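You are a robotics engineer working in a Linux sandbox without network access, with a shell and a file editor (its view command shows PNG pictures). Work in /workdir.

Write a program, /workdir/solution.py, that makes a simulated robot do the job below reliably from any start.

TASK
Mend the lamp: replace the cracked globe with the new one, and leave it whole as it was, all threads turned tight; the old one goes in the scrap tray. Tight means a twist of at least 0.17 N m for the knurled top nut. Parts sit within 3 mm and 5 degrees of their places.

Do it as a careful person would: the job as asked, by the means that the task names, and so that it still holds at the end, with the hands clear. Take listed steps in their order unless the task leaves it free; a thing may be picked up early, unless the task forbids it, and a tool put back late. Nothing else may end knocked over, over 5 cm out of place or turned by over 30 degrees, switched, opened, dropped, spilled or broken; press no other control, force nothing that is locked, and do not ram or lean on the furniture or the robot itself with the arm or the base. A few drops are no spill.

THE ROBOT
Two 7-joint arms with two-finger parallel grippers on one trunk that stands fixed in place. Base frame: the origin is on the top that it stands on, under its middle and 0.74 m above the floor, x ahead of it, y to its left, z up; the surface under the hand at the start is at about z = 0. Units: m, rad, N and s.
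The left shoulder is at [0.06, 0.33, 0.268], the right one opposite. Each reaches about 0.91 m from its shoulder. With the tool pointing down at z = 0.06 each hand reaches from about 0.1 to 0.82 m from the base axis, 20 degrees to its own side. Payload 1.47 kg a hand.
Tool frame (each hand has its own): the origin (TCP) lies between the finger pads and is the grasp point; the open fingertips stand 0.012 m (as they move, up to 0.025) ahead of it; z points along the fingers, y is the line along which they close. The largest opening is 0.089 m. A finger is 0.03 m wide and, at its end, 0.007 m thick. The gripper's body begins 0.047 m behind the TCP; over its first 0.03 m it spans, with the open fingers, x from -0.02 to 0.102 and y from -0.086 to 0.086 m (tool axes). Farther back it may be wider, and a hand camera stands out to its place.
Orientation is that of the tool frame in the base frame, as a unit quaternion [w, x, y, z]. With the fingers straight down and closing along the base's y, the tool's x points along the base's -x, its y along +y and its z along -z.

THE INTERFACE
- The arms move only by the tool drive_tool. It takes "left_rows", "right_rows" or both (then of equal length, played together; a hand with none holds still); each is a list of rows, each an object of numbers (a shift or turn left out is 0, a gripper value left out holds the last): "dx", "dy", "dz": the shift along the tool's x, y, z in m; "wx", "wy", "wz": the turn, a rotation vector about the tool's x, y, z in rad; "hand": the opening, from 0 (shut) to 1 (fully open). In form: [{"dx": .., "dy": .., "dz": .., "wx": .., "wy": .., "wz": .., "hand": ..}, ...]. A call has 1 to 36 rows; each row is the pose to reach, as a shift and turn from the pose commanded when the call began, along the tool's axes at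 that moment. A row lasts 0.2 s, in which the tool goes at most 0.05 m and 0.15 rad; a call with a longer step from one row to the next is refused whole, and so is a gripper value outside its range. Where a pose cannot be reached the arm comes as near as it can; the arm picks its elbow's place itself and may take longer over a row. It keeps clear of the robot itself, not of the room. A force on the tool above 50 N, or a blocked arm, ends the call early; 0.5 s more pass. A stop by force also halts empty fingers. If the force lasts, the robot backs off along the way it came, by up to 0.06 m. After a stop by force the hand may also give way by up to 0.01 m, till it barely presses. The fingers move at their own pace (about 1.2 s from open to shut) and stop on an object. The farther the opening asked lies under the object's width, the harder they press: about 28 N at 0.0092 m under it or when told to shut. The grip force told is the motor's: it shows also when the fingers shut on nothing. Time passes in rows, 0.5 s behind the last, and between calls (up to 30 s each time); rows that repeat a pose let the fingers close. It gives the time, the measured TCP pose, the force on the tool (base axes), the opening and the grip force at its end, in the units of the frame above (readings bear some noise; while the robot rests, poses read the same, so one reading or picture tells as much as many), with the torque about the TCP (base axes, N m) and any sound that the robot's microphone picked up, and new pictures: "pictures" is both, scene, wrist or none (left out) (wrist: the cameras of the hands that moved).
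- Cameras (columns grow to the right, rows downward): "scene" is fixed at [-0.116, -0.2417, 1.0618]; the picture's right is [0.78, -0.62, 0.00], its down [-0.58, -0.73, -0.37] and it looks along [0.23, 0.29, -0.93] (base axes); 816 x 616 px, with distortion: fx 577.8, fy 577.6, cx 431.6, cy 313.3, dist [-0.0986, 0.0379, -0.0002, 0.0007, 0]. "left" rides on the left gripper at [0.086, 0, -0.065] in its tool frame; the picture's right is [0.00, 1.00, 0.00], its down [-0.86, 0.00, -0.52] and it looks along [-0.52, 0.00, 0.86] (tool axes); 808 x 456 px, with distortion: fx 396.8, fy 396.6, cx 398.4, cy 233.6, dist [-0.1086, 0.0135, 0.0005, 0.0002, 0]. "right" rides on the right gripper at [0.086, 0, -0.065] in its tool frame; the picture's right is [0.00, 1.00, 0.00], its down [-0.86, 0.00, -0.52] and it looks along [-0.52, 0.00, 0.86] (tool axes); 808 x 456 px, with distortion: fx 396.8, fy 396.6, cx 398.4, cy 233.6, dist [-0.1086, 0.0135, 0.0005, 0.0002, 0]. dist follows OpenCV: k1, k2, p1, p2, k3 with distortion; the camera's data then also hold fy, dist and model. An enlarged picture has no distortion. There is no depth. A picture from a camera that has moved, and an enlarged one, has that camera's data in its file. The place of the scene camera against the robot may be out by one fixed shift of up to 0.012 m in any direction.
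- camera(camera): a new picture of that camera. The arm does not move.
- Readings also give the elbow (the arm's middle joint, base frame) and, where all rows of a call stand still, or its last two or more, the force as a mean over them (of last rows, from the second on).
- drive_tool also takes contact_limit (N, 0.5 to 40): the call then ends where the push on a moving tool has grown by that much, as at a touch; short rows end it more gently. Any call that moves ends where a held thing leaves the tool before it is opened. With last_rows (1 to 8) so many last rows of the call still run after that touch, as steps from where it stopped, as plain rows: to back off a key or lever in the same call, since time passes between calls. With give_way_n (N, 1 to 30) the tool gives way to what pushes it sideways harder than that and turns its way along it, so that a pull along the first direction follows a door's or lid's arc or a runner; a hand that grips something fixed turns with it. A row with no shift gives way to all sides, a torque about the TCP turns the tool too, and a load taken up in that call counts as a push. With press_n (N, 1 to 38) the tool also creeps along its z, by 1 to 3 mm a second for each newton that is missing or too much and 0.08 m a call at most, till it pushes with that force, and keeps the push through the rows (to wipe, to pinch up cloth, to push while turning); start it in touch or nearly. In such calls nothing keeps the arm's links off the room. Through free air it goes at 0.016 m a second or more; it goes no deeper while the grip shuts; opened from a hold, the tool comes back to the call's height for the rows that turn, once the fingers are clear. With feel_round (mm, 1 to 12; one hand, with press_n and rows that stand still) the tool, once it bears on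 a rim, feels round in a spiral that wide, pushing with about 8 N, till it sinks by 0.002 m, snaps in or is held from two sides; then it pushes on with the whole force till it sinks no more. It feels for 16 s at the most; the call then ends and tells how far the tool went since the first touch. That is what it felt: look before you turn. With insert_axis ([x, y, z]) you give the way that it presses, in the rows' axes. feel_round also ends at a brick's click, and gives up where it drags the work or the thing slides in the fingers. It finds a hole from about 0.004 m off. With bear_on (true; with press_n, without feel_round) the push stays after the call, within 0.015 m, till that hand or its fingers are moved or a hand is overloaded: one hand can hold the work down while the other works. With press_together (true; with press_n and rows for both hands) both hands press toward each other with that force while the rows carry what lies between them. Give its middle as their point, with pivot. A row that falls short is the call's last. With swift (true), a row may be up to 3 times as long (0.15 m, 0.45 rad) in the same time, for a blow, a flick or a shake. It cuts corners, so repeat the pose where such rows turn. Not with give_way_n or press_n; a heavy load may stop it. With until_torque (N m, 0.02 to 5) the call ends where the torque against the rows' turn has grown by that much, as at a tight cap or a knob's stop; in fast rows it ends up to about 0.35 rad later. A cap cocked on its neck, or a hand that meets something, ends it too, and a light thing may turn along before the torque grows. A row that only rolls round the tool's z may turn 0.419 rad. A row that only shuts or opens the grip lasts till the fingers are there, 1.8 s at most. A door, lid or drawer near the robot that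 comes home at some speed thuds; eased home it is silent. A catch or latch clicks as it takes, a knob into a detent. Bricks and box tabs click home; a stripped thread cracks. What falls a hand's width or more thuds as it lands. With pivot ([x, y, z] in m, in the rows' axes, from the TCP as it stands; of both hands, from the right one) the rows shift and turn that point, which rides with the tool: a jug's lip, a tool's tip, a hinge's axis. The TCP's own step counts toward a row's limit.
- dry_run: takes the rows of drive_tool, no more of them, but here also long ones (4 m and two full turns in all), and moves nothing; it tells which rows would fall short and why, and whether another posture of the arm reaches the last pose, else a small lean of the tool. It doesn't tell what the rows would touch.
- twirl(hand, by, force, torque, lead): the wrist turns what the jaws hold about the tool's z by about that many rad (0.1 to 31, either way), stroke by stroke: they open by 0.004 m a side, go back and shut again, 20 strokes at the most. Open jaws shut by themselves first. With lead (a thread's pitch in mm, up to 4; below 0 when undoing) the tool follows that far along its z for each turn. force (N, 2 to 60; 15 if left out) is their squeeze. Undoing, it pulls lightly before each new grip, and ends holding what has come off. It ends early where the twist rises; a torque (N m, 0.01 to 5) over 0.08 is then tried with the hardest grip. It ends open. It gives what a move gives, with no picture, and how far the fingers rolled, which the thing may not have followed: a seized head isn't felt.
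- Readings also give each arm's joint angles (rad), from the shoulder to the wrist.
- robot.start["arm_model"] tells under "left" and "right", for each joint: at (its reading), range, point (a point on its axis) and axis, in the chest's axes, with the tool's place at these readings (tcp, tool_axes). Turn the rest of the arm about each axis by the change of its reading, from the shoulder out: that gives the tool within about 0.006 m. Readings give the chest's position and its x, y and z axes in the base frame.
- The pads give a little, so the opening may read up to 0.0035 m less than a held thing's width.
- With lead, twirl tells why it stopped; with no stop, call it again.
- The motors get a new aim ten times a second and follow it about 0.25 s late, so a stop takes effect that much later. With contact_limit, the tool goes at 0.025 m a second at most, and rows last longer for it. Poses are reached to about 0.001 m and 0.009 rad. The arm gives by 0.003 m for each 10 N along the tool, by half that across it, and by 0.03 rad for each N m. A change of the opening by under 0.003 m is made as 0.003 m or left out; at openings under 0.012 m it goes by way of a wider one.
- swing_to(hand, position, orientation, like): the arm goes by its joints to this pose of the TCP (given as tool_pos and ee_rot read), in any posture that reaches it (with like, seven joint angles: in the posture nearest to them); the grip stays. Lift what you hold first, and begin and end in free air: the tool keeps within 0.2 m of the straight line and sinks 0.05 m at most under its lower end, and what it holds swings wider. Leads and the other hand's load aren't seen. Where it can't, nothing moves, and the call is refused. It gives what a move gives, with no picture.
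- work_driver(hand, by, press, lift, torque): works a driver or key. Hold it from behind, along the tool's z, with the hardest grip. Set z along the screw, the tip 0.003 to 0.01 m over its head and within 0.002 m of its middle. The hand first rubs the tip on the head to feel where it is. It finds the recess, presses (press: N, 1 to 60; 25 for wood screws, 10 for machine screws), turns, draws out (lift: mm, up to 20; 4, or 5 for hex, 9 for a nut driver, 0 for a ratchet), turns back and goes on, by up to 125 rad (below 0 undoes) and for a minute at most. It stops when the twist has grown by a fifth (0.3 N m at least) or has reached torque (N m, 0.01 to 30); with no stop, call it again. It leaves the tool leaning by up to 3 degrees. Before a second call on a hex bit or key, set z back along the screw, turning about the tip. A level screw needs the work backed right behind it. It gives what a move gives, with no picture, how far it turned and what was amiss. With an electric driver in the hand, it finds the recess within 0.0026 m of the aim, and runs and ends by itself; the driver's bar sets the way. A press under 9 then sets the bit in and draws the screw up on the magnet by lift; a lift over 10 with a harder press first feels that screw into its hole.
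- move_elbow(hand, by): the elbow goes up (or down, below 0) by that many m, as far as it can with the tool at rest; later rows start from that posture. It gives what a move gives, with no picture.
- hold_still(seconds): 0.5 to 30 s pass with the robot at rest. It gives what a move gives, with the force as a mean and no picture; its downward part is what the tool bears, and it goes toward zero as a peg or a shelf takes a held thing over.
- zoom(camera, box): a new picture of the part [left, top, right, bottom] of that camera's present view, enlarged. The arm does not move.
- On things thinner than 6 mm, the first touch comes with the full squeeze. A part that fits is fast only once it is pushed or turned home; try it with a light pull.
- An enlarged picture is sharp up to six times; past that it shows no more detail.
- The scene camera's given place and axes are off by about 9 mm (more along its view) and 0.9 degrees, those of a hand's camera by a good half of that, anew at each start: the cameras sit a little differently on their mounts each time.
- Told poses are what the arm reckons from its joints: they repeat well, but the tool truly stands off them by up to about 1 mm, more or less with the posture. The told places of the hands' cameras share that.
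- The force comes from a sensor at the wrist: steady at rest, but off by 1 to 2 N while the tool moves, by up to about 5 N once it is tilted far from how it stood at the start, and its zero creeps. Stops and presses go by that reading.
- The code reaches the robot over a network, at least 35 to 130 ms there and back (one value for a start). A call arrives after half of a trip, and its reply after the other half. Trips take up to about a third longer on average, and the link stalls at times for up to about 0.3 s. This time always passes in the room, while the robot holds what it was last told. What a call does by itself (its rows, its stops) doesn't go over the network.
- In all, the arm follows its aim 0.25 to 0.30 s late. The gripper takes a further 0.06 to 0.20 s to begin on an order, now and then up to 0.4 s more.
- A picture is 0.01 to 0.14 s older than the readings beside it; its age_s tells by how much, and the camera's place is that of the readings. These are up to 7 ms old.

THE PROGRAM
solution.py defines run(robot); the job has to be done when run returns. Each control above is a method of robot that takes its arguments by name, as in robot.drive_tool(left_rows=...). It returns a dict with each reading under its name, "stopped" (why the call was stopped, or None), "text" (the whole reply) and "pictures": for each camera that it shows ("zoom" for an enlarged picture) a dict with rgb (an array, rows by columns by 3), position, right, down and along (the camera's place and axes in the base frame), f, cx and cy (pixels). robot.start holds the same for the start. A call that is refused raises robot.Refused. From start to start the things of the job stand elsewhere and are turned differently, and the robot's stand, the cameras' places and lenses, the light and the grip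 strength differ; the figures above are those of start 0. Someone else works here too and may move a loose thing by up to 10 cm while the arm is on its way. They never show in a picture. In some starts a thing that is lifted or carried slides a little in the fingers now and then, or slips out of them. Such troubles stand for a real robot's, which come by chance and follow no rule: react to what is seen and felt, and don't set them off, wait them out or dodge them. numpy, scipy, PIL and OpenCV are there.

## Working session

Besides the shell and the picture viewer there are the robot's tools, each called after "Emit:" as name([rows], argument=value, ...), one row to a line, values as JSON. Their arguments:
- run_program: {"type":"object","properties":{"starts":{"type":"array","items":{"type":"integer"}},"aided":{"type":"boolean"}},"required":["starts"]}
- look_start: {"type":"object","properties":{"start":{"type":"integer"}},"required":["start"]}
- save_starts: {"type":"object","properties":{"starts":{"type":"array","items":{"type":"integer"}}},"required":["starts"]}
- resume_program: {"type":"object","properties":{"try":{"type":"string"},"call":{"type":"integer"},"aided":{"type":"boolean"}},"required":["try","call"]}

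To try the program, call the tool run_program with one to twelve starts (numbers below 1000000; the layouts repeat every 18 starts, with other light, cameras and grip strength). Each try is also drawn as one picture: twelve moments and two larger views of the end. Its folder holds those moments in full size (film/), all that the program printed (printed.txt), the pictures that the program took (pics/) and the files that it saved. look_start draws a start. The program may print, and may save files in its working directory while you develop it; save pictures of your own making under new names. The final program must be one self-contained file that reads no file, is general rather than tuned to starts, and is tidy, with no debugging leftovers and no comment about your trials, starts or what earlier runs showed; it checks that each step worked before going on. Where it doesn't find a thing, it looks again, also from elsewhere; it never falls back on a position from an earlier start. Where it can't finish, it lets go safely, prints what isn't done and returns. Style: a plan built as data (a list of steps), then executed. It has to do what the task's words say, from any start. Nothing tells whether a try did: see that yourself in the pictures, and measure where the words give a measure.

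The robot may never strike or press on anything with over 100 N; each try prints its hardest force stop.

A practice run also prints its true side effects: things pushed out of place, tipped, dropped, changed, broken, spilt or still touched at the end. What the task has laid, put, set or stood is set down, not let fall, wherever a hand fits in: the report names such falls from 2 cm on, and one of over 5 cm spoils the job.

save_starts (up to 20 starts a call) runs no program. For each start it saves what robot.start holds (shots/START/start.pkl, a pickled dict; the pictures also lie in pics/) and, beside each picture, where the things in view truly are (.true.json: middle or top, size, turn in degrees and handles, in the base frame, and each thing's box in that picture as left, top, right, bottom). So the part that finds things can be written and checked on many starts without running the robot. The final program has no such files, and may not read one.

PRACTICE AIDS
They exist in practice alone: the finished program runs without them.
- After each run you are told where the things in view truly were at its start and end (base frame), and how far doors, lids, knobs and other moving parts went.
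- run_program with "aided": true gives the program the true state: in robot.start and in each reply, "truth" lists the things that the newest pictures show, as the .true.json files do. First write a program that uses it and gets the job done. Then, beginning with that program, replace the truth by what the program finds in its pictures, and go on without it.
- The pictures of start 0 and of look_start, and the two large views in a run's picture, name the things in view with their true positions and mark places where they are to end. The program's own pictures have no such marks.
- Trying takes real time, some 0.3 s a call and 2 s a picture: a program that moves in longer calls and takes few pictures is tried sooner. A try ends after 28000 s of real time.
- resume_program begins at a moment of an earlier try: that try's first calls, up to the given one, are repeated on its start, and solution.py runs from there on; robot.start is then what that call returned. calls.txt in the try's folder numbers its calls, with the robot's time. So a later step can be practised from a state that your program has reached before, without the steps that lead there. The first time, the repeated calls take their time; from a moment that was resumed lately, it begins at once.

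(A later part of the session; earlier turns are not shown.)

```bash
cd /workdir; ls; wc -l src/*.py; cat build.sh; cat src/j_work.py
```

```text
__pycache__
build.sh
dev
final.py
pics
runs
shots
solution.py
src
start0
    61 src/a_head.py
   176 src/b_shapes.py
   163 src/c_vision.py
    76 src/d_search.py
   107 src/e_chain.py
    66 src/f_room.py
   169 src/g_route.py
   165 src/h_arm.py
   278 src/i_job.py
   672 src/j_work.py
  1933 total
#!/bin/sh
cd /workdir
cat src/*.py > final.py
if [ "$1" = final ]; then cp final.py solution.py; else cat final.py dev/dbg.py > solution.py; fi
python3 -m py_compile solution.py && wc -l solution.py


PROBES = [(0, 0), (0, 0), *(0.0016 * CIRCLE[[0, 10, 7, 17, 13, 3]]), *(0.0032 * CIRCLE[[0, 10, 5, 15, 2, 12, 8, 18]])]
TIGHT, TIGHT_ENOUGH = 0.32, 0.23
STROKE = np.pi / 2  # a quarter turn: each new grip then centres the nut where the last one could not
STROKE_PRESS = 0.002  # bearing down this far keeps the loose lamp from sliding
NUT_CLEAR = 0.035  # the opening at which the fingers pass round the nut
LEAD = THREAD_PITCH / (2 * np.pi)
WHOLE_THREAD = (THREAD_START - PARTS['top nut'].seat) / LEAD
PINCH_PLAY, TIPS_TOGETHER = 0.016, 0.004
OVER_LAMP = 0.09
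MIDDLE_THIRD = [269, 138, 539, 318]  # of a hand camera's picture
HEADINGS = np.arange(12) * np.pi / 6
SLANTS = np.array([-0.6, -0.3, 0.0, 0.3, 0.6, 0.97])  # from the first to the last, a held part makes a quarter turn
REST_POSES = [(0, 0), (np.pi, 0), *itertools.product(np.radians([45, 90, 130]), HEADINGS)]


def next_rest(axis):
    """For a part held with this axis (tool frame): the slant that lays it down nearest to upright, and its tilt then."""
    for tilt in np.array([0, 1, -1, 2]) * np.pi / 2:
        slant = wrapped(tilt - np.arctan2(-axis[0], -axis[2]))
        if SLANTS[0] - 0.15 < slant < SLANTS[-1] + 0.15:
            return np.clip(slant, SLANTS[0], SLANTS[-1]), tilt


def rest_fit(views, body):
    """Fits a body that rests on a floor in some pose; returns how well the views show it and agree on it, and the body."""
    body = fit(views, body, [0.01, 0.01, 0.002, 0.15, 0.15, 0.3], (), FIRST_FIT)[0].resting_on(body.bottom)
    bodies, _, found = zip(*(fit([view], body, ON_BENCH / 3, (), FIRST_FIT[4:8]) for view in views))
    middles = np.array([seen.middle for seen in bodies])
    return np.mean(found) - 80 * apart(middles, middles.mean(0)).mean(), body.moved(middles.mean(0) - body.middle)


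def pinch_places(name, body, axes):
    """Where the TCP goes for hands with these axes to nip a part by their tips, with no corner of a finger too low."""
    across, along, tip = axes[..., 0], axes[..., 2], fingertip(PARTS[name].width)
    level = PARTS[name].grip - tip
    tips = body.foot + level * body.axis + 0.004 * (body.axis + along)
    lowest = body.bottom + (level if body.axis[2] > 0.98 else 0.002)
    excess = np.maximum(lowest + 0.015 * abs(across[:, 2:]) - tips[:, 2:], 0)
    slide = np.minimum(excess / np.maximum(abs(across[:, 2:]), 1e-3), 0.011) * np.sign(across[:, 2:])
    return tips + slide * across + (excess - slide * across[:, 2:]) * UP - tip * along


class Job(Workshop):
    """The steps of the plan. Each can be begun again after a trouble, and goes on from how things stand."""

    def __init__(self, robot):
        super().__init__(robot)
        self.undone, self.push, self.last_arm = 0.0, 13.0, None
        self.spots, self.bad_spots = {}, []

    # ---- steps

    def survey(self):
        if not self.mounts:
            if 'lamp' not in self.things:
                self.hunt('lamp', self.views)
            for name in LAID_OUT[1:]:
                self.find(name, self.views)
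            self.map_room()
            station = cheapest(self.lamp_station(arm, 'top nut') for arm in self.arms)
            self.travel(station)
            self.last_arm = station.arm
            self.sight(station.arm, 'lamp')
        if 'scene' not in self.mounts:
            self.set_scene_camera()
        for name in LAID_OUT[1:]:
            self.hunt(name, self.views)
            for body in self.matches(name, self.views, self.things[name].foot, 0.03, 0.3)[:1]:
                self.things[name] = body
        self.map_room()

    def carry(self, name, goal):
        if name in self.astray and not self.fell_on_lamp(name) and self.retrieve(name, goal):
            return
        arm = self.carrier(name)
        if arm is None:
            station = self.station_to_take(name, goal)
            if station.cost > AWKWARD and name not in self.stack:
                self.astray[name] = self.things[name].foot
                raise Moved(f'the {name} stands where an upright hand cannot take it')
            arm = self.last_arm = station.arm
            self.take(station, name)
        if goal == 'bench':
            return self.set_aside([arm])
        station = self.goal_station(arm, name, goal)
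        if station.cost > AWKWARD + self.goal_station(self.other(arm), name, goal).cost:
            self.set_aside([arm, self.other(arm)])
            raise Moved(f'the {name} is handed over')
        self.travel(station)
        if goal == 'tray':
            self.put_in_tray(arm)
        else:
            self.put_on_lamp(arm)

    def loosen(self):
        twists = self.wrench(-0.08, lambda twists: len(twists) > 7 and max(twists[-3:]) < 0.09)
        if max(twists[-3:]) > 0.09:
            self.push = min(self.push + 2, 20)
            raise Trouble('the top nut does not come loose')

    def run_down(self):
        if 'top nut' not in self.stack:
            self.carry('top nut', 'lamp')
        arm = self.reach_nut(1)
        axes, stops = arm.aim[1], 0
        while self.undone > -4 and stops < 3:
            rolled = self.stroke(arm, STROKE, STROKE_PRESS, step=0.4 if self.undone > 3.5 else 0.1, until_torque=0.06)
            stops = stops + 1 if rolled < STROKE - 0.1 else 0
            if stops and self.undone < 1.5:
                break
            self.shift_grip(arm, rolled, axes)
        arm.set_jaws(PARTS['top nut'].opening)
        self.rise(arm)
        if self.undone > 7:
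            self.take(self.station_to_take('top nut', 'lamp'), 'top nut')
            raise Trouble('the top nut runs stiff, so it is started anew')

    def tighten(self):
        twists = self.wrench(0.06, lambda twists: np.mean(twists[-2:]) > TIGHT or np.sum(np.array(twists) > 0.2) > 7)
        if np.mean(sorted(twists)[-3:]) < TIGHT_ENOUGH:
            self.push = min(self.push + 2, 20)
            raise Trouble('the top nut is not tight yet')

    def inspect(self):
        for arm in self.arms:
            self.rise(arm)
        view = self.sight(self.last_arm, 'lamp')
        if fit([view], self.things['lamp'], ON_BENCH)[2] < 0.4 or not self.shows_on_lamp(view, 'top nut'):
            raise Trouble('the lamp does not look whole')

    # ---- choosing

    def carrier(self, name):
        return next((arm for arm in self.arms if arm.load == name), None)

    def reluctance(self, station):
        return station.cost + 10 * (station.arm.side not in self.mounts) + 12 * (station.arm is not self.last_arm)

    def hand_with(self, name):
        part = PARTS[name]
        return np.vstack([finger_balls(part.opening), body_balls(part_at(name, part.grip * UP, -UP))])

    def lamp_station(self, arm, name, way=-1, coming_from=None):
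        part = PARTS[name]
        least = max(ROD_TIP + part.grip + 0.012, 0.28)
        return self.station(arm, self.things['lamp'].foot, part.seat + part.grip,
                            [TRAVEL_HEIGHT, (TRAVEL_HEIGHT + least) / 2, least], 'lamp',
                            way * STROKE * np.array([2, 1]) if name == 'top nut' else [0.0], self.hand_with(name), coming_from,
                            part.solid.radius * (name not in self.stack))

    def bench_station(self, arm, name, foot, target, coming_from=None):
        return self.station(arm, foot, foot[2] + PARTS[name].grip, [TRAVEL_HEIGHT, 0.26, 0.18], target, [0.0],
                            self.hand_with(name), coming_from)

    def goal_station(self, arm, name, goal, coming_from=None):
        if goal == 'lamp':
            return self.lamp_station(arm, name, 1, coming_from)
        return self.bench_station(arm, name, self.things['tray'].foot + TRAY_FLOOR * UP, 'tray', coming_from)

    def station_to_take(self, name, goal):
        """Chooses the arm that takes a part, with an eye to where the part is to go."""
        stations = [self.lamp_station(arm, name) if name in self.stack
                    else self.bench_station(arm, name, self.things[name].foot, name) for arm in self.arms]
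        onward = np.zeros(2) if goal == 'bench' else np.array(
            [self.goal_station(s.arm, name, goal, s.postures[0]).cost for s in stations])
        onward = np.minimum(onward, onward[::-1] + AWKWARD)
        return stations[np.argmin([self.reluctance(station) for station in stations] + onward)]

    def free_spot(self, name, arms, station_at):
        """A place of bare bench for a part, near the lamp, where the arms have good stations."""
        ground, radius = GRID[:, :, 0], PARTS[name].solid.radius
        taken = list(self.things.values()) + [part_at(*spot) for spot in self.spots.items()]
        clearance = [apart(ground, thing.foot) - thing.radius for thing in taken]
        spare = np.min([self.room.bare] + clearance, 0) - radius
        distance = apart(ground, self.things['lamp'].foot)
        costs = strain(spare, 0.05) + 20 * abs(distance - 0.19) + strain(self.room.trust, 0.08) + BLOCKED * (spare < 0.01)
        for spot in self.bad_spots:
            costs += 30 * (apart(ground, spot) < 0.05)
        for arm in arms:
            costs += 60 * np.maximum(abs(apart(ground, arm.chain.base) - 0.45) - 0.15, 0)
        best = BLOCKED, None
        for _ in range(12):
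            cell = np.unravel_index(costs.argmin(), costs.shape)
            if costs[cell] + 4 < best[0]:
                cost = costs[cell] + sum(station_at(arm, ground[cell]).cost for arm in arms)
                best = min(best, (cost, ground[cell]), key=lambda choice: choice[0])
            costs[apart(ground, ground[cell]) < 0.06] += BLOCKED
        if best[1] is None:
            self.keep_views(arms[0].side, self.look_about(arms[0], [arms[0].aim[0]] * 3))
            self.map_room()
            raise Trouble(f'no room was seen for the {name}')
        return best[1]

    def set_scene_camera(self):
        """Corrects the scene camera by the lamp, whose place is now known."""
        view, lamp = self.look('scene'), self.things['lamp']
        for seen in self.matches('lamp', [view], lamp.foot, 0.09, 0.3)[:1]:
            shift = view.pixels(seen.middle) - view.pixels(lamp.middle)
            self.mounts['scene'] = np.r_[0, 0, 0, shift[1] / view.f, -shift[0] / view.f, 0]
        self.keep_views('scene', [view])

    # ---- taking

    def take(self, station, name):
        arm, part, on_lamp = station.arm, PARTS[name], name in self.stack
        self.travel(station)
        home = 'lamp' if on_lamp else name
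        self.sight(arm, home)
        arm.opening = part.opening
        arm.drive(self.things[home].foot + (on_lamp * part.seat + part.solid.height + 0.04) * UP)
        view = self.sight(arm, home)
        body = self.things[home]
        if on_lamp:
            body = self.nut_on_lamp() if name == 'top nut' else self.part_on_lamp(view, name)
        self.come_round(arm, name, body)
        if on_lamp and name == 'top nut':
            self.unscrew(arm)
        else:
            arm.shut_on(name)
            if on_lamp and not self.comes_free(arm, part.entry - part.seat + 0.005):
                raise Trouble(f'the {name} does not come off')
        position, axes = arm.pose
        aside = 0 if on_lamp else axes[:, 0] * (axes[:2, 0] @ (body.foot - position)[:2])
        arm.hold(name, part_at(name, position + aside + part.grip * axes[:, 2], -axes[:, 2]))
        if on_lamp:
            self.restack(self.stack[:-1])
        else:
            del self.things[name]
        self.rise(arm)

    def fit_on_lamp(self, view, name, slack):
        """Fits a part at its place on the lamp; returns its body and the share of its lines that were found."""
        foot = self.things['lamp'].foot
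        below = lamp_with([other for other in self.stack if other != name], foot)
        return fit([view], part_at(name, foot + PARTS[name].seat * UP), slack, [below], FIRST_FIT[3:])[::2]

    def shows_on_lamp(self, view, name):
        return self.fit_on_lamp(view, name, [0.002, 0.002, 0.003, 0.02, 0.02, 0])[1] > 0.4

    def part_on_lamp(self, view, name):
        body, found = self.fit_on_lamp(view, name, ON_BENCH / 10)
        return body if found > 0.4 else part_at(name, self.things['lamp'].foot + PARTS[name].seat * UP)

    def nut_on_lamp(self):
        height = min(PARTS['top nut'].seat + LEAD * max(self.undone, 0), THREAD_START)
        return part_at('top nut', self.things['lamp'].foot + height * UP)

    def come_round(self, arm, name, body):
        """Lowers the open fingers round a part."""
        arm.opening, grasp = PARTS[name].opening, body.foot + PARTS[name].grip * UP
        if arm.aim[0][2] > grasp[2] + 0.04 or apart(arm.aim[0], grasp) > 0.002:
            arm.drive(grasp + 0.03 * UP)
        if arm.drive(grasp, step=0.005, contact_limit=5):
            raise Trouble(f'the fingers met something on their way round the {name}')

    def comes_free(self, arm, way=0.012):
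        """Pulls lightly at the gripped part, and goes back if the lamp holds it."""
        height = arm.pose[0][2]
        if not arm.rise_to(height + way, step=way / 10, contact_limit=7 + max(arm.reading('ft_force')[2], 0) / 2):
            return True
        arm.rise_to(height)
        return False

    # ---- the nut

    def reach_nut(self, way):
        """Brings open fingers round the nut on the lamp, to turn it that way; returns the arm."""
        station = min((self.lamp_station(arm, 'top nut', way) for arm in self.arms), key=self.reluctance)
        arm = self.last_arm = station.arm
        self.travel(station)
        self.sight(arm, 'lamp')
        arm.opening = PARTS['top nut'].opening
        arm.drive(self.nut_on_lamp().foot + 0.06 * UP)
        self.sight(arm, 'lamp')
        self.come_round(arm, 'top nut', self.nut_on_lamp())
        return arm

    def face_flats(self, arm, way):
        """Feels the eight-sided nut's width at three rolls, and turns the fingers to where it is least."""
        widths = []
        for _ in range(3):
            arm.shut_on('top nut')
            widths.append(arm.width)
            arm.set_jaws(NUT_CLEAR)
            arm.roll(way * np.pi / 12)
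        phase = np.angle(-np.dot(widths, np.exp(2j * np.pi * np.arange(3) / 3))) % (2 * np.pi) / 8
        arm.roll(way * (phase - np.pi / 4))

    def wrench(self, step, enough):
        """Turns the nut in small steps till the twists read are enough or the fingers ride up, and returns them.
        The hand bears straight down meanwhile, so that the loose lamp neither tips nor turns along."""
        way = np.sign(step)
        arm = self.reach_nut(way)
< truncated lines 323-412 >
... the held part down on a level place, feeling its way from above anything that could stand there."""
        name = arm.load
        self.bring_load(arm, foot + 0.09 * UP)
        if not -0.008 < self.lower_load(arm, foot, foot[2]) < 0.012:
            raise Trouble(f'the {name} does not come to stand where it should')
        self.things[name], arm.load = part_at(name, np.r_[arm.holding.foot[:2], foot[2]]), None
        arm.set_jaws(PARTS[name].opening)
        self.rise(arm)

    def set_aside(self, arms):
        """Stands the first arm's part on the bench, where the arms reach it. Larger parts choose their places first."""
        arm = arms[0]
        for name in self.stack[1:] + [arm.load]:
            if name not in self.spots:
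                self.spots[name] = self.free_spot(name, arms, lambda arm, spot: self.bench_station(arm, name, spot, 'bench'))
        spot = self.spots.pop(arm.load)
        self.bad_spots.append(spot)
        self.travel(self.bench_station(arm, arm.load, spot, 'bench'))
        self.see_load(arm, self.look(arm.side, arm.holding))
        self.stand_on(arm, spot)
        self.bad_spots.pop()

    def put_in_tray(self, arm):
        view = self.look(arm.side, self.things['tray'])
        self.see_load(arm, view)
        self.sight(arm, 'tray', view)
        name = arm.load
        self.stand_on(arm, self.things['tray'].foot + TRAY_FLOOR * UP)
        view = self.look(arm.side, self.things[name])
        if fit([view], self.things[name], ON_BENCH)[2] < 0.3:
            self.astray[name] = self.things[name].foot
            raise Moved(f'the {name} does not show in the tray')

    def put_on_lamp(self, arm):
        name = arm.load
        part, top = PARTS[name], arm.aim[0][2]
        seat = THREAD_START if name == 'top nut' else part.seat
        hover = min(ROD_TIP + 0.02, top - part.grip)
        self.bring_load(arm, self.things['lamp'].foot + hover * UP - part.solid.radius * arm.aim[1][:, 0])
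        view = self.look(arm.side, self.things['lamp'])
        self.see_load(arm, view)
        self.sight(arm, 'lamp', view)
        centre = self.things['lamp'].foot
        self.bring_load(arm, centre + hover * UP)
        for probe in PROBES:
            foot = centre + np.r_[probe, seat]
            if self.lower_load(arm, foot, part.entry) > part.leeway:
                arm.roll(0.0, pauses=8, press_n=6)
            if arm.holding.foot[2] - seat < part.leeway:
                break
            arm.rise_to(arm.pose[0][2] + 0.005)
            self.see_load(arm, self.look(arm.side, arm.holding))
        else:
            raise Trouble(f'the {name} does not go onto the lamp')
        arm.load = None
        self.restack(self.stack + [name])
        if name == 'top nut':
            self.start_thread(arm)
        arm.set_jaws(part.opening)
        self.rise(arm)

    # ---- a part gone astray

    def fell_on_lamp(self, name):
        """Looks whether a part that was lost over the lamp is back at its place there."""
        if name in self.things or self.carrier(name) or apart(self.astray[name], self.things['lamp'].foot) > OVER_LAMP:
            return False
        station = min((self.lamp_station(arm, name) for arm in self.arms), key=self.reluctance)
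        self.travel(station)
        view = self.look(station.arm.side, self.things['lamp'])
        if self.shows_on_lamp(view, name) or self.shows_on_lamp(self.sight(station.arm, 'lamp', view), name):
            self.restack(self.stack + [name])
            del self.astray[name]
        return name in self.stack

    def retrieve(self, name, goal):
        """Brings a part back to stand upright in good reach; tells whether it is at its goal already."""
        laid = False
        for _ in range(8):
            arm = self.carrier(name)
            if arm is None:
                body = self.locate(name)
                scrapped = goal == 'tray' and self.things['tray'].beyond(body.middle) < -0.01
                if scrapped or body.axis[2] > 0.98 and self.station_to_take(name, goal).cost < AWKWARD / 2:
                    self.things[name] = body if scrapped else part_at(name, body.foot)
                    del self.astray[name]
                    return scrapped or laid and goal == 'bench'
                station, self.things[name] = min(((self.station_to_pinch(name, end), end) for end in body.either_end()),
                                                 key=lambda choice: choice[0].cost)
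                if station.cost > AWKWARD:
                    self.drag(name)
                    continue
                arm = self.pinch(station, name)
            self.lay_down(arm)
            laid = True
        raise Trouble(f'the {name} does not come to stand upright')

    def locate(self, name):
        """Finds where a part lies and how; places that only look like it are passed over."""
        for _ in range(8):
            if name not in self.things:
                self.hunt(name, self.look_round(name))
            place = self.things[name].middle * [1, 1, 0]
            views = self.mask_rivals(name, self.look_closely(place))
            for body in self.matches(name, views, place, 0.15)[:1] if views else ():
                self.things[name], floor = body, TRAY_FLOOR * (self.things['tray'].beyond(body.middle) < 0)
                if apart(body.middle, place) > 0.04:
                    break
                agreement, body = max((rest_fit(views, part_lying(name, np.r_[body.middle[:2], floor], *pose))
                                       for pose in REST_POSES), key=lambda result: result[0])
                if agreement > 0.4:
                    self.things[name], self.mirages = body.either_end()[0], []
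                    self.room.trust_up_to(body)
                    return self.things[name]
            else:
                self.mirages.append(self.things.pop(name).middle)
        raise Trouble(f'the {name} was not found')

    def look_closely(self, place):
        """Enlarged views of a place from three sides."""
        backs, around = facing(HEADINGS, 0 * HEADINGS)[..., 0], place + np.c_[0.02 * CIRCLE, np.full(len(CIRCLE), 0.01)]
        positions, views = place + SLANT_HEIGHT * UP + 0.127 * backs, []
        penalties = np.array([100 * self.things['lamp'].hides(around, eye).mean() for eye in positions + 0.065 * UP + 0.086 * backs])
        for _ in range(3):
            station = cheapest(self.slanted_station(arm, positions, HEADINGS, 0 * HEADINGS, penalties + 40 * (arm.side not in self.mounts))
                           for arm in self.arms)
            arm = station.arm
            if station.cost > (90 if views else BLOCKED):
                break
            if arm.side not in self.mounts:
                self.travel(self.lamp_station(arm, 'top nut'))
                self.sight(arm, 'lamp')
            self.travel(station)
            reply = self.robot.zoom(camera=arm.side, box=MIDDLE_THIRD)
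            views.append(self.look(arm.side, picture=reply['pictures']['zoom']))
            penalties += 100 * ramp(backs @ arm.aim[1][:, 0], -0.4, 1) ** 2
        return views

    def lean_down(self, station, beyond, force):
        """Goes to a slanted station and feels its way in; returns how far above its end the hand stops."""
        arm = station.arm
        (position,), (axes,) = arm.chain.pose(station.postures[-1:])
        before = position - RUN_IN * axes[:, 2]
        self.travel(station)
        arm.drive(np.r_[before[:2], SLANT_HEIGHT], axes)
        arm.drive(before)
        arm.drive(position + beyond * axes[:, 2], step=0.003, contact_limit=force)
        return arm.pose[0][2] - position[2]

    def station_to_pinch(self, name, body):
        """The slant liked best is the one from which the part can be laid down nearest to upright."""
        turns = np.linspace(0, 2 * np.pi, 24 if abs(body.axis[2]) > 0.98 else 2, endpoint=False)
        headings, slants = np.array(list(itertools.product(np.arctan2(body.axis[1], body.axis[0]) + turns, SLANTS))).T
        axes = facing(headings, slants)
        penalties = [20 * abs(next_rest(axis)[1]) for axis in body.axis @ axes] + 8 * abs(slants)
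        return cheapest(self.slanted_station(arm, pinch_places(name, body, axes), headings, slants, penalties, name,
                                         finger_balls(PARTS[name].width + PINCH_PLAY)) for arm in self.arms)

    def pinch(self, station, name):
        arm = self.last_arm = station.arm
        arm.opening = PARTS[name].width + PINCH_PLAY
        if self.lean_down(station, 0.0, 5) > 0.003:
            arm.shunned.append(station.postures[-1])
            raise Trouble(f'the fingers met something on their way round the {name}')
        arm.shut_on(name)
        (position, axes), body = arm.pose, self.things.pop(name)
        arm.hold(name, body.moved(axes[:, 1] * (axes[:, 1] @ (position - body.middle))))
        self.rise(arm)
        return arm

    def station_to_drag(self, name):
        headings, slants = np.array(list(itertools.product(HEADINGS, SLANTS))).T
        across, _, along = facing(headings, slants).transpose(2, 0, 1)
        points = np.vstack([points for _, points in self.things[name].patches()])
        tips = points[points[:, 2] > points[:, 2].max() - 0.002].mean(0) + across * np.clip(0.05 * across[:, 2:], -0.012, 0.012)
        return cheapest(self.slanted_station(arm, tips - fingertip(TIPS_TOGETHER) * along, headings, slants, 8 * abs(slants), name,
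                                         finger_balls(TIPS_TOGETHER)) for arm in self.arms)

    def way_out(self, station, name):
        """The shift that takes a part farthest from all things, and that the hand can follow."""
        arm, ways = station.arm, np.c_[0.05 * CIRCLE, np.zeros(len(CIRCLE))]
        path = self.things[name].middle + np.multiply.outer([0.3, 0.6, 1], ways)
        gaps = [thing.gaps(path) for other, thing in self.things.items() if other != name] + [*self.room.gaps(path)] \
            + [apart(path, base) - 0.07 for base in (arm.chain.base, self.other(arm).chain.base, MAST[0, :3])]
        postures = np.tile(station.postures[-1], (len(ways), 1))
        costs = self.planner(arm, extra=finger_balls(TIPS_TOGETHER)).glide(postures, arm.chain.pose(postures)[0] + ways, target=name)[0]
        return ways[np.argmin(costs - 2000 * np.min(gaps, 0).mean(0))]

    def drag(self, name):
        """Draws a part that is hemmed in toward open ground, with the fingertips pressed lightly on its top."""
        station = self.station_to_drag(name)
        arm, way = station.arm, self.way_out(station, name)
        arm.opening = TIPS_TOGETHER
        if self.lean_down(station, 0.03, 2.5) > 0.012:
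            raise Trouble(f'the fingers met something on their way to the {name}')
        arm.drive(arm.aim[0] + way, step=0.004, press_n=3)
        arm.aim, self.things[name] = arm.pose, self.things[name].moved(way)
        self.rise(arm)

    def station_to_lay(self, arm, spot):
        """Laid on its side, a part is to point where the hand has room to lean when it takes it again."""
        slant, tilt = next_rest(arm.held.axis)
        slants, onward = np.full(len(HEADINGS), slant), 0
        axes = facing(HEADINGS, slants)
        bottom = part_at(arm.load, axes[0] @ arm.held.foot, axes[0] @ arm.held.axis).bottom
        positions = spot - axes @ arm.held.middle * [1, 1, 0] - bottom * UP
        if tilt:
            onward = self.planner(arm).slanted_stations(positions, HEADINGS + np.pi * (tilt > 0), 0 * slants + SLANTS[0], 'bench', 0.0)[0]
        return self.slanted_station(arm, positions, HEADINGS, slants, np.minimum(onward, 100), 'bench')

    def lay_down(self, arm):
        name = arm.load
        spot = self.free_spot(name, [arm], self.station_to_lay)
        self.bad_spots.append(spot)
        if self.lean_down(self.station_to_lay(arm, spot), 0.003, 3) > 0.016:
            raise Trouble(f'the {name} does not come to lie where it should')
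        self.things[name], self.astray[name], arm.load = arm.holding, spot, None
        arm.set_jaws(PARTS[name].width + PINCH_PLAY)
        self.rise(arm)

    # ---- after a trouble

    def recover(self):
        """Opens and lifts the hands. A part that has left the fingers is taken to lie under them."""
        self.spots.clear()
        for arm in self.arms:
            name = arm.gripped
            if arm.has_lost and (name != 'top nut' or self.undone > WHOLE_THREAD - 2):
                arm.load, self.astray[name] = None, arm.pose[0] * [1, 1, 0]
                self.restack([other for other in self.stack if other != name])
                self.things[name] = part_at(name, self.astray[name])
                if apart(self.astray[name], self.things['lamp'].foot) <= OVER_LAMP:
                    del self.things[name]
            with suppress(Trouble):
                if not arm.load and arm.opening == 0:
                    arm.set_jaws(max(PARTS[name].opening, min(arm.width + 0.01, FULL_OPENING)))
                self.rise(arm)

    def let_go(self):
        """Sets down what the hands still hold: on a free place, or else where they are."""
        for arm in self.arms:
            if arm.load:
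                attempt(self, 'let go', *((Job.lay_down, arm) if arm.load in self.astray else (Job.set_aside, [arm])))
            if arm.load:
                with suppress(Trouble):
                    arm.rise_to(0.02, step=0.01, contact_limit=4)
                    arm.load = None
                    arm.set_jaws(FULL_OPENING)
                    self.rise(arm)


PLAN = [
    ('find the lamp, the scrap tray and the new globe', Job.survey),
    ('loosen the top nut', Job.loosen),
    ('unscrew the top nut and set it aside', Job.carry, 'top nut', 'bench'),
    ('set the cowl aside', Job.carry, 'cowl', 'bench'),
    ('set the shade aside', Job.carry, 'shade', 'bench'),
    ('put the cracked globe in the scrap tray', Job.carry, 'cracked globe', 'tray'),
    ('fit the new globe', Job.carry, 'new globe', 'lamp'),
    ('put the shade back', Job.carry, 'shade', 'lamp'),
    ('put the cowl back', Job.carry, 'cowl', 'lamp'),
    ('start the top nut on its thread', Job.carry, 'top nut', 'lamp'),
    ('run the top nut down', Job.run_down),
    ('turn the top nut tight', Job.tighten),
    ('take the hands clear and look the lamp over', Job.inspect),
]


def attempt(job, title, step, *arguments):
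    """Does a step, beginning it anew after each trouble; tells whether it got done."""
    for _ in range(16):
        try:
            step(job, *arguments)
            return True
        except (Trouble, ValueError, cv2.error) as trouble:
            print(f'{title}: {trouble}')
            job.recover()
    return False


def run(robot):
    job = Job(robot)
    for number, entry in enumerate(PLAN):
        if not attempt(job, *entry):
            job.let_go()
            print('Not done:', '; '.join(title for title, *_ in PLAN[number:]))
            return
    print('The lamp is mended.')
```

```bash
cd /workdir; cat src/i_job.py
```

```text
# ---------------------------------------------------------------- the job

Station = namedtuple('Station', 'arm cost postures')
FIRST_FIT = (30, 20, 12, 8, 5, 2.5, 2, 1.5, 1.5)
ON_BENCH = np.array([0.01, 0.01, 0, 0, 0, 0])
LAID_OUT = ('lamp', 'tray', 'new globe')


class Moved(Trouble):
    """A thing is not where it was thought to be, so the step is planned anew."""


def cheapest(stations):
    return min(stations, key=lambda station: station.cost)


class Workshop:
    """Knows where things are, looks at them, and brings a hand over them."""

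    def __init__(self, robot):
        self.robot, self.readings = robot, dict(robot.start)
        self.arms = [Arm(robot, self.readings, side) for side in ('left', 'right')]
        self.first_places = [place for arm in self.arms for place in (arm.chain.base, arm.pose[0])]
        self.first_bulk = np.vstack([arm.bulk()[0][:, :3] for arm in self.arms])
        self.stack, self.things, self.mounts = ['cracked globe', 'shade', 'cowl', 'top nut'], {}, {}
        self.cameras = list(robot.start['pictures'])
        self.views = [self.look(camera, picture=robot.start['pictures'][camera]) for camera in self.cameras]
        self.room, self.astray, self.mirages = None, {}, []

    def other(self, arm):
        return self.arms[arm is self.arms[0]]

    def restack(self, stack):
        self.stack, self.things['lamp'] = stack, lamp_with(stack, self.things['lamp'].foot)

    # ---- looking

    def look(self, camera, focus=None, picture=None):
        view = View(picture or self.robot.camera(camera=camera)['pictures'][camera], self.mounts.get(camera))
        within = np.inf if focus is None else view.depth(focus.middle)
        view.cover_balls(MAST[:, :3], MAST[:, 3], within)
        for arm in self.arms:
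            bulk, link = arm.bulk()
            if arm.side == camera:
                view.cover_fingers(*arm.pose, arm.width, 0.002 if camera in self.mounts else 0.012)
                bulk = bulk[link < 5]
            view.cover_balls(bulk[:, :3], bulk[:, 3] + 0.004, within)
        return view

    def keep_views(self, camera, views):
        """Adds to the views that the room is mapped from, and corrects all by what is known of the cameras."""
        self.cameras, self.views = self.cameras + [camera] * len(views), self.views + views
        for camera, view in zip(self.cameras, self.views):
            view.remount(self.mounts.get(camera))

    def map_room(self):
        self.room = Room(self.views, self.things.values(), self.first_places, self.first_bulk)

    def rivals(self, name):
        """The things that take up places where that one cannot be; a part gone astray may lie in the tray."""
        return [thing for other, thing in self.things.items() if other != name and not (other == 'tray' and name in self.astray)]

    def matches(self, name, views, centre, reach, least=0.2):
        """Places where the views show that thing, best first."""
        centre = centre * [1, 1, 0]
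        if name == 'tray':
            bodies = [Tray(centre, yaw) for yaw in np.linspace(0, np.pi, 4 if reach > 0.3 else 10, endpoint=False)]
        else:
            bodies = [lamp_with(self.stack, centre) if name == 'lamp' else part_at(name, centre)]
        if name in self.astray:
            bodies += [part_lying(name, centre, np.pi / 2, heading) for heading in np.arange(4) * np.pi / 4]
        taken = [thing for thing in self.rivals(name) if thing.radius >= TANK.radius]
        return [body for score, body in search(views, bodies, reach) if score > least
                and all(apart(body.middle, other.foot) > 0.6 * other.radius + 0.7 * body.radius for other in taken)
                and all(apart(body.middle, mirage) > 0.035 for mirage in self.mirages)]

    def find(self, name, views):
        """Searches the whole bench for a thing, a lost part first where it was lost; tells whether the views show it.
        The room was mapped while the lamp was whole, so a part that seems to lie in clutter is only a picture."""
        for centre, reach in [(self.astray.get(name), 0.2)] * (name in self.astray) + [(np.array([0.3, 0, 0]), 0.75)]:
            for body in self.matches(name, views, centre, reach, 0.3):
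                if name not in self.astray or self.room.may_lie(body.middle):
                    self.things[name] = body
                    return True
        return False

    def mask_rivals(self, name, views):
        for view, thing in itertools.product(views, self.rivals(name)):
            view.cover_body(thing)
        return views

    def look_round(self, name, arm=None):
        """New views from all cameras, and all round that arm's hand, with the other things masked."""
        views = [self.look(camera) for camera in ('scene', 'left', 'right')]
        return self.mask_rivals(name, views + (self.look_about(arm, [arm.aim[0]] * 2) if arm else []))

    def look_about(self, arm, places, target=None):
        """Takes the hand to these places in turn, each time rolled to face a new way; returns its views from there."""
        planner, rolls, facings, views = self.planner(arm, alone=False), np.arange(-7, 8) * 0.35, [0.0], []
        for place in places:
            costs = [planner.glide(arm.posture[None], place, roll * UP, target)[0][0] for roll in rolls]
            novelty = np.arccos(np.cos(np.subtract.outer(facings[-1] + rolls, facings))).min(1)
            roll = rolls[np.argmin(costs - 8 * novelty)]
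            facings.append(facings[-1] + roll)
            arm.drive(place, arm.aim[1] @ turned(roll * UP))
            views.append(self.look(arm.side, self.things.get(target)))
        return views

    def hunt(self, name, views):
        """Searches for a thing in the views given, then from one lookout after another."""
        if self.find(name, views):
            return
        if self.room is None:
            self.map_room()
        hubs = [self.things[key].foot for key in dict.fromkeys((name, 'lamp')) if key in self.things]
        hubs = [self.astray.get(name)] * (name in self.astray) + hubs + [np.mean(self.first_places, 0)]
        for place in hubs + [hubs[0] + np.r_[0.22 * way, 0] for way in CIRCLE[::4]]:
            station = cheapest(self.station(arm, place, 0.44, [0.45], None) for arm in self.arms)
            if station.cost < 40 and not self.planner(station.arm).ventures(station.postures[None])[0]:
                self.travel(station)
                if self.find(name, self.look_round(name, station.arm)):
                    return
        self.mirages = []
        raise Trouble(f'the {name} is nowhere to be seen')

    def sight(self, arm, name, view=None):
        """Finds a thing under the hand exactly, looking again while it shifts; says so if it has moved far."""
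        first = self.things[name]
        for _ in range(5):
            thought = self.things[name]
            view = view or self.look(arm.side, thought)
            seen = self.make_out(arm, name, view)
            if seen is None:
                self.rise(arm)
                if name in PARTS:
                    self.astray[name] = thought.foot
                else:
                    self.hunt(name, self.look_round(name))
                raise Moved(f'the {name} was not under the hand')
            self.things[name] = seen
            if arm.side not in self.mounts and name != 'tray' and apart(seen.foot, first.foot) < 0.06:
                self.calibrate(arm, name, view)
                raise Moved(f'the {arm.side} camera is set')
            if apart(seen.foot, first.foot) > 0.025:
                raise Moved(f'the {name} stands elsewhere')
            if apart(seen.foot, thought.foot) < (0.012 if name == 'tray' else 0.004):
                return view
            view = None
        raise Moved(f'the {name} does not stand still')

    def make_out(self, arm, name, view):
        thought, hiding = self.things[name], [arm.holding] if arm.load else []
        if name == 'tray' or arm.side not in self.mounts:
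            for body in hiding:
                view.cover_body(body)
            return next(iter(self.matches(name, [view], thought.foot, 0.15)), None)
        body, _, found = fit([view], thought, ON_BENCH, hiding, FIRST_FIT[2:])
        if found > 0.5:
            return body
        fits = [fit([view], match, ON_BENCH, hiding, FIRST_FIT[1:])
                for match in self.matches(name, [view], thought.foot, 0.15)[:3]]
        body, _, found = max(fits + [(body, None, found)], key=lambda result: result[2])
        return body if found > 0.3 else None

    def calibrate(self, arm, name, first_view):
        """Finds how the hand's camera is mounted, from looks at one thing with the hand rolled to and fro."""
        thing, top = self.things[name], arm.aim[0]
        low = np.r_[thing.foot[:2], max(thing.foot[2] + thing.height + 0.05, top[2] - 0.17)]
        views = [first_view] + self.look_about(arm, (low, top), name)
        thing, mount, found = fit(views, thing, 2 * ON_BENCH, (), FIRST_FIT, np.zeros(6))
        if found < 0.3:
            raise Trouble(f'the {name} does not show clearly')
        self.things[name], self.mounts[arm.side] = thing, mount
        self.keep_views(arm.side, views)
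        self.map_room()

    # ---- getting there

    def planner(self, arm, alone=True, extra=None):
        """A planner for the arm; alone, it reckons that the other arm will make way."""
        (bulk, link), base = self.other(arm).bulk(), self.other(arm).chain.base
        fixed = np.vstack([bulk[link < 2], balls(base + 0.3 * UP, base + 0.42 * UP, 0.06)]) if alone else bulk
        return Planner(arm.chain, arm.extra_balls() if extra is None else extra, self.room, self.things,
                       fixed, bulk[link >= 2], arm.shunned)

    def station(self, arm, place, low, highs, target, rolls=(0.0,), extra=None, coming_from=None, aside=0.0):
        """The best way for an arm to work over a place; the first of the heights and rolls are the ones liked best."""
        planner, best = self.planner(arm, extra=extra), Station(arm, np.inf, None)
        posture = arm.posture if coming_from is None else coming_from
        for roll, high in itertools.product(rolls, highs):
            makeshift = 12 * abs(roll - rolls[0]) + 60 * (highs[0] - high)
            if makeshift < best.cost - 8:
                costs, postures = planner.stations(place, low, high, target, roll, aside)
                costs += makeshift + duration(posture, postures[:, 0]) + planner.hindrance(posture, postures[:, 0])
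                if costs.min() < best.cost:
                    best = Station(arm, costs.min(), postures[costs.argmin()])
        return best

    def slanted_station(self, arm, positions, headings, slants, penalties, target=None, extra=None):
        """The best way for an arm to come to any one of these poses."""
        planner, best = self.planner(arm, extra=extra), Station(arm, np.inf, None)
        for swivel in (0.0, -0.8, 0.8):
            costs, postures = planner.slanted_stations(positions, headings, slants, target, swivel)
            costs += penalties + duration(arm.posture, postures[:, 0])
            if costs.min() < best.cost:
                best = Station(arm, costs.min(), postures[costs.argmin()])
        return best

    def travel(self, station):
        """Brings the arm to the top of a station, the other arm making way if it has to."""
        arm, goal = station.arm, station.postures[0]
        if station.cost >= BLOCKED:
            raise Trouble('the place is out of reach')
        cost, route = self.planner(arm).route(arm.posture, goal)
        try:
            if cost >= BLOCKED:
                raise Trouble('no clear way was found')
            needed = np.vstack([np.linspace(a, b, 8) for a, b in zip(route, route[1:])] + [station.postures])
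            centres, radii, _ = arm.chain.bulk(needed, arm.extra_balls())
            self.make_way(self.other(arm), centres.reshape(-1, 3), np.tile(radii, len(needed)))
            for posture in route[1:]:
                arm.swing(posture)
        except Slipped:
            raise
        except Trouble:
            arm.shunned.append(goal)
            raise

    def make_way(self, arm, needed, needed_radii):
        def gap(postures, others=needed, other_radii=needed_radii, first_link=2):
            centres, radii, link = arm.chain.bulk(postures, arm.extra_balls())
            far = link >= first_link
            return np.array([ball_gap(row[far], radii[far], others, other_radii) for row in centres])

        present = gap(arm.posture[None])[0]
        if present > ELBOW_ROOM:
            return
        planner, chain = self.planner(arm, alone=False), arm.chain
        bearing, reach, height = np.array(list(itertools.product(np.arange(-2.6, 2.7, 0.2), (0.28, 0.42), (0.4, 0.55)))).T
        postures = chain.upright(chain.base + np.c_[reach * np.cos(bearing), reach * np.sin(bearing), height])
        postures[:, 6] = np.clip(arm.posture[6], -2.3, 2.3)
        gaps = gap(postures)
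        costs = planner.crowding(postures) + duration(arm.posture, postures)
        costs += 2 * strain(gaps, 0.25) + 40 * ramp(gaps, *GUARD) + BLOCKED * (gaps < 0.01)
        over_things = np.array([np.r_[thing.foot[:2], z] for thing in self.things.values() for z in (0.42, 0.56)])
        costs += 15 * ramp(gap(postures, over_things, 0.1, 4), 0.1, 0)
        for k in np.argsort(costs)[:5]:
            if 0.01 < present > gaps[k] - 0.01:
                return
            if costs[k] < BLOCKED and self.go_round(arm, postures[k]):
                return
        self.go_round(self.other(arm), self.other(arm).chain.at)
        raise Trouble(f'the {arm.side} arm could not make way')

    def go_round(self, arm, goal):
        """Takes an arm to a posture, past the other one as it stands; tells whether there was a way."""
        cost, route = self.planner(arm, alone=False).route(arm.posture, goal)
        for posture in route[1:] if cost < BLOCKED else ():
            arm.swing(posture)
        return cost < BLOCKED

    def rise(self, arm):
        """Takes the hand straight up toward the height for travel, as far as it goes with ease.
        A slanted hand first goes back the way it came, and is righted."""
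        (place, axes), planner = arm.aim, self.planner(arm, alone=False)
        if axes[2, 2] > -0.98:
            if place[2] < 0.1:
                arm.drive(place - RUN_IN * axes[:, 2], step=0.02)
            arm.rise_to(SLANT_HEIGHT)
            arm.drive(arm.aim[0], facing([np.arctan2(-axes[0, 1], axes[1, 1])], [0])[0])
        place = arm.aim[0]
        heights = np.arange(TRAVEL_HEIGHT, place[2] - 0.005, -0.01)
        if len(heights) > 1:
            places = place + np.outer(heights - place[2], UP)
            postures = planner.glide(np.tile(arm.posture, (len(heights), 1)), places)[1][:, -1]
            heights = arm.chain.pose(postures)[0][:, 2]
            arm.rise_to(heights[np.argmin(planner.crowding(postures) + planner.awkwardness(postures) - 200 * heights)])
```

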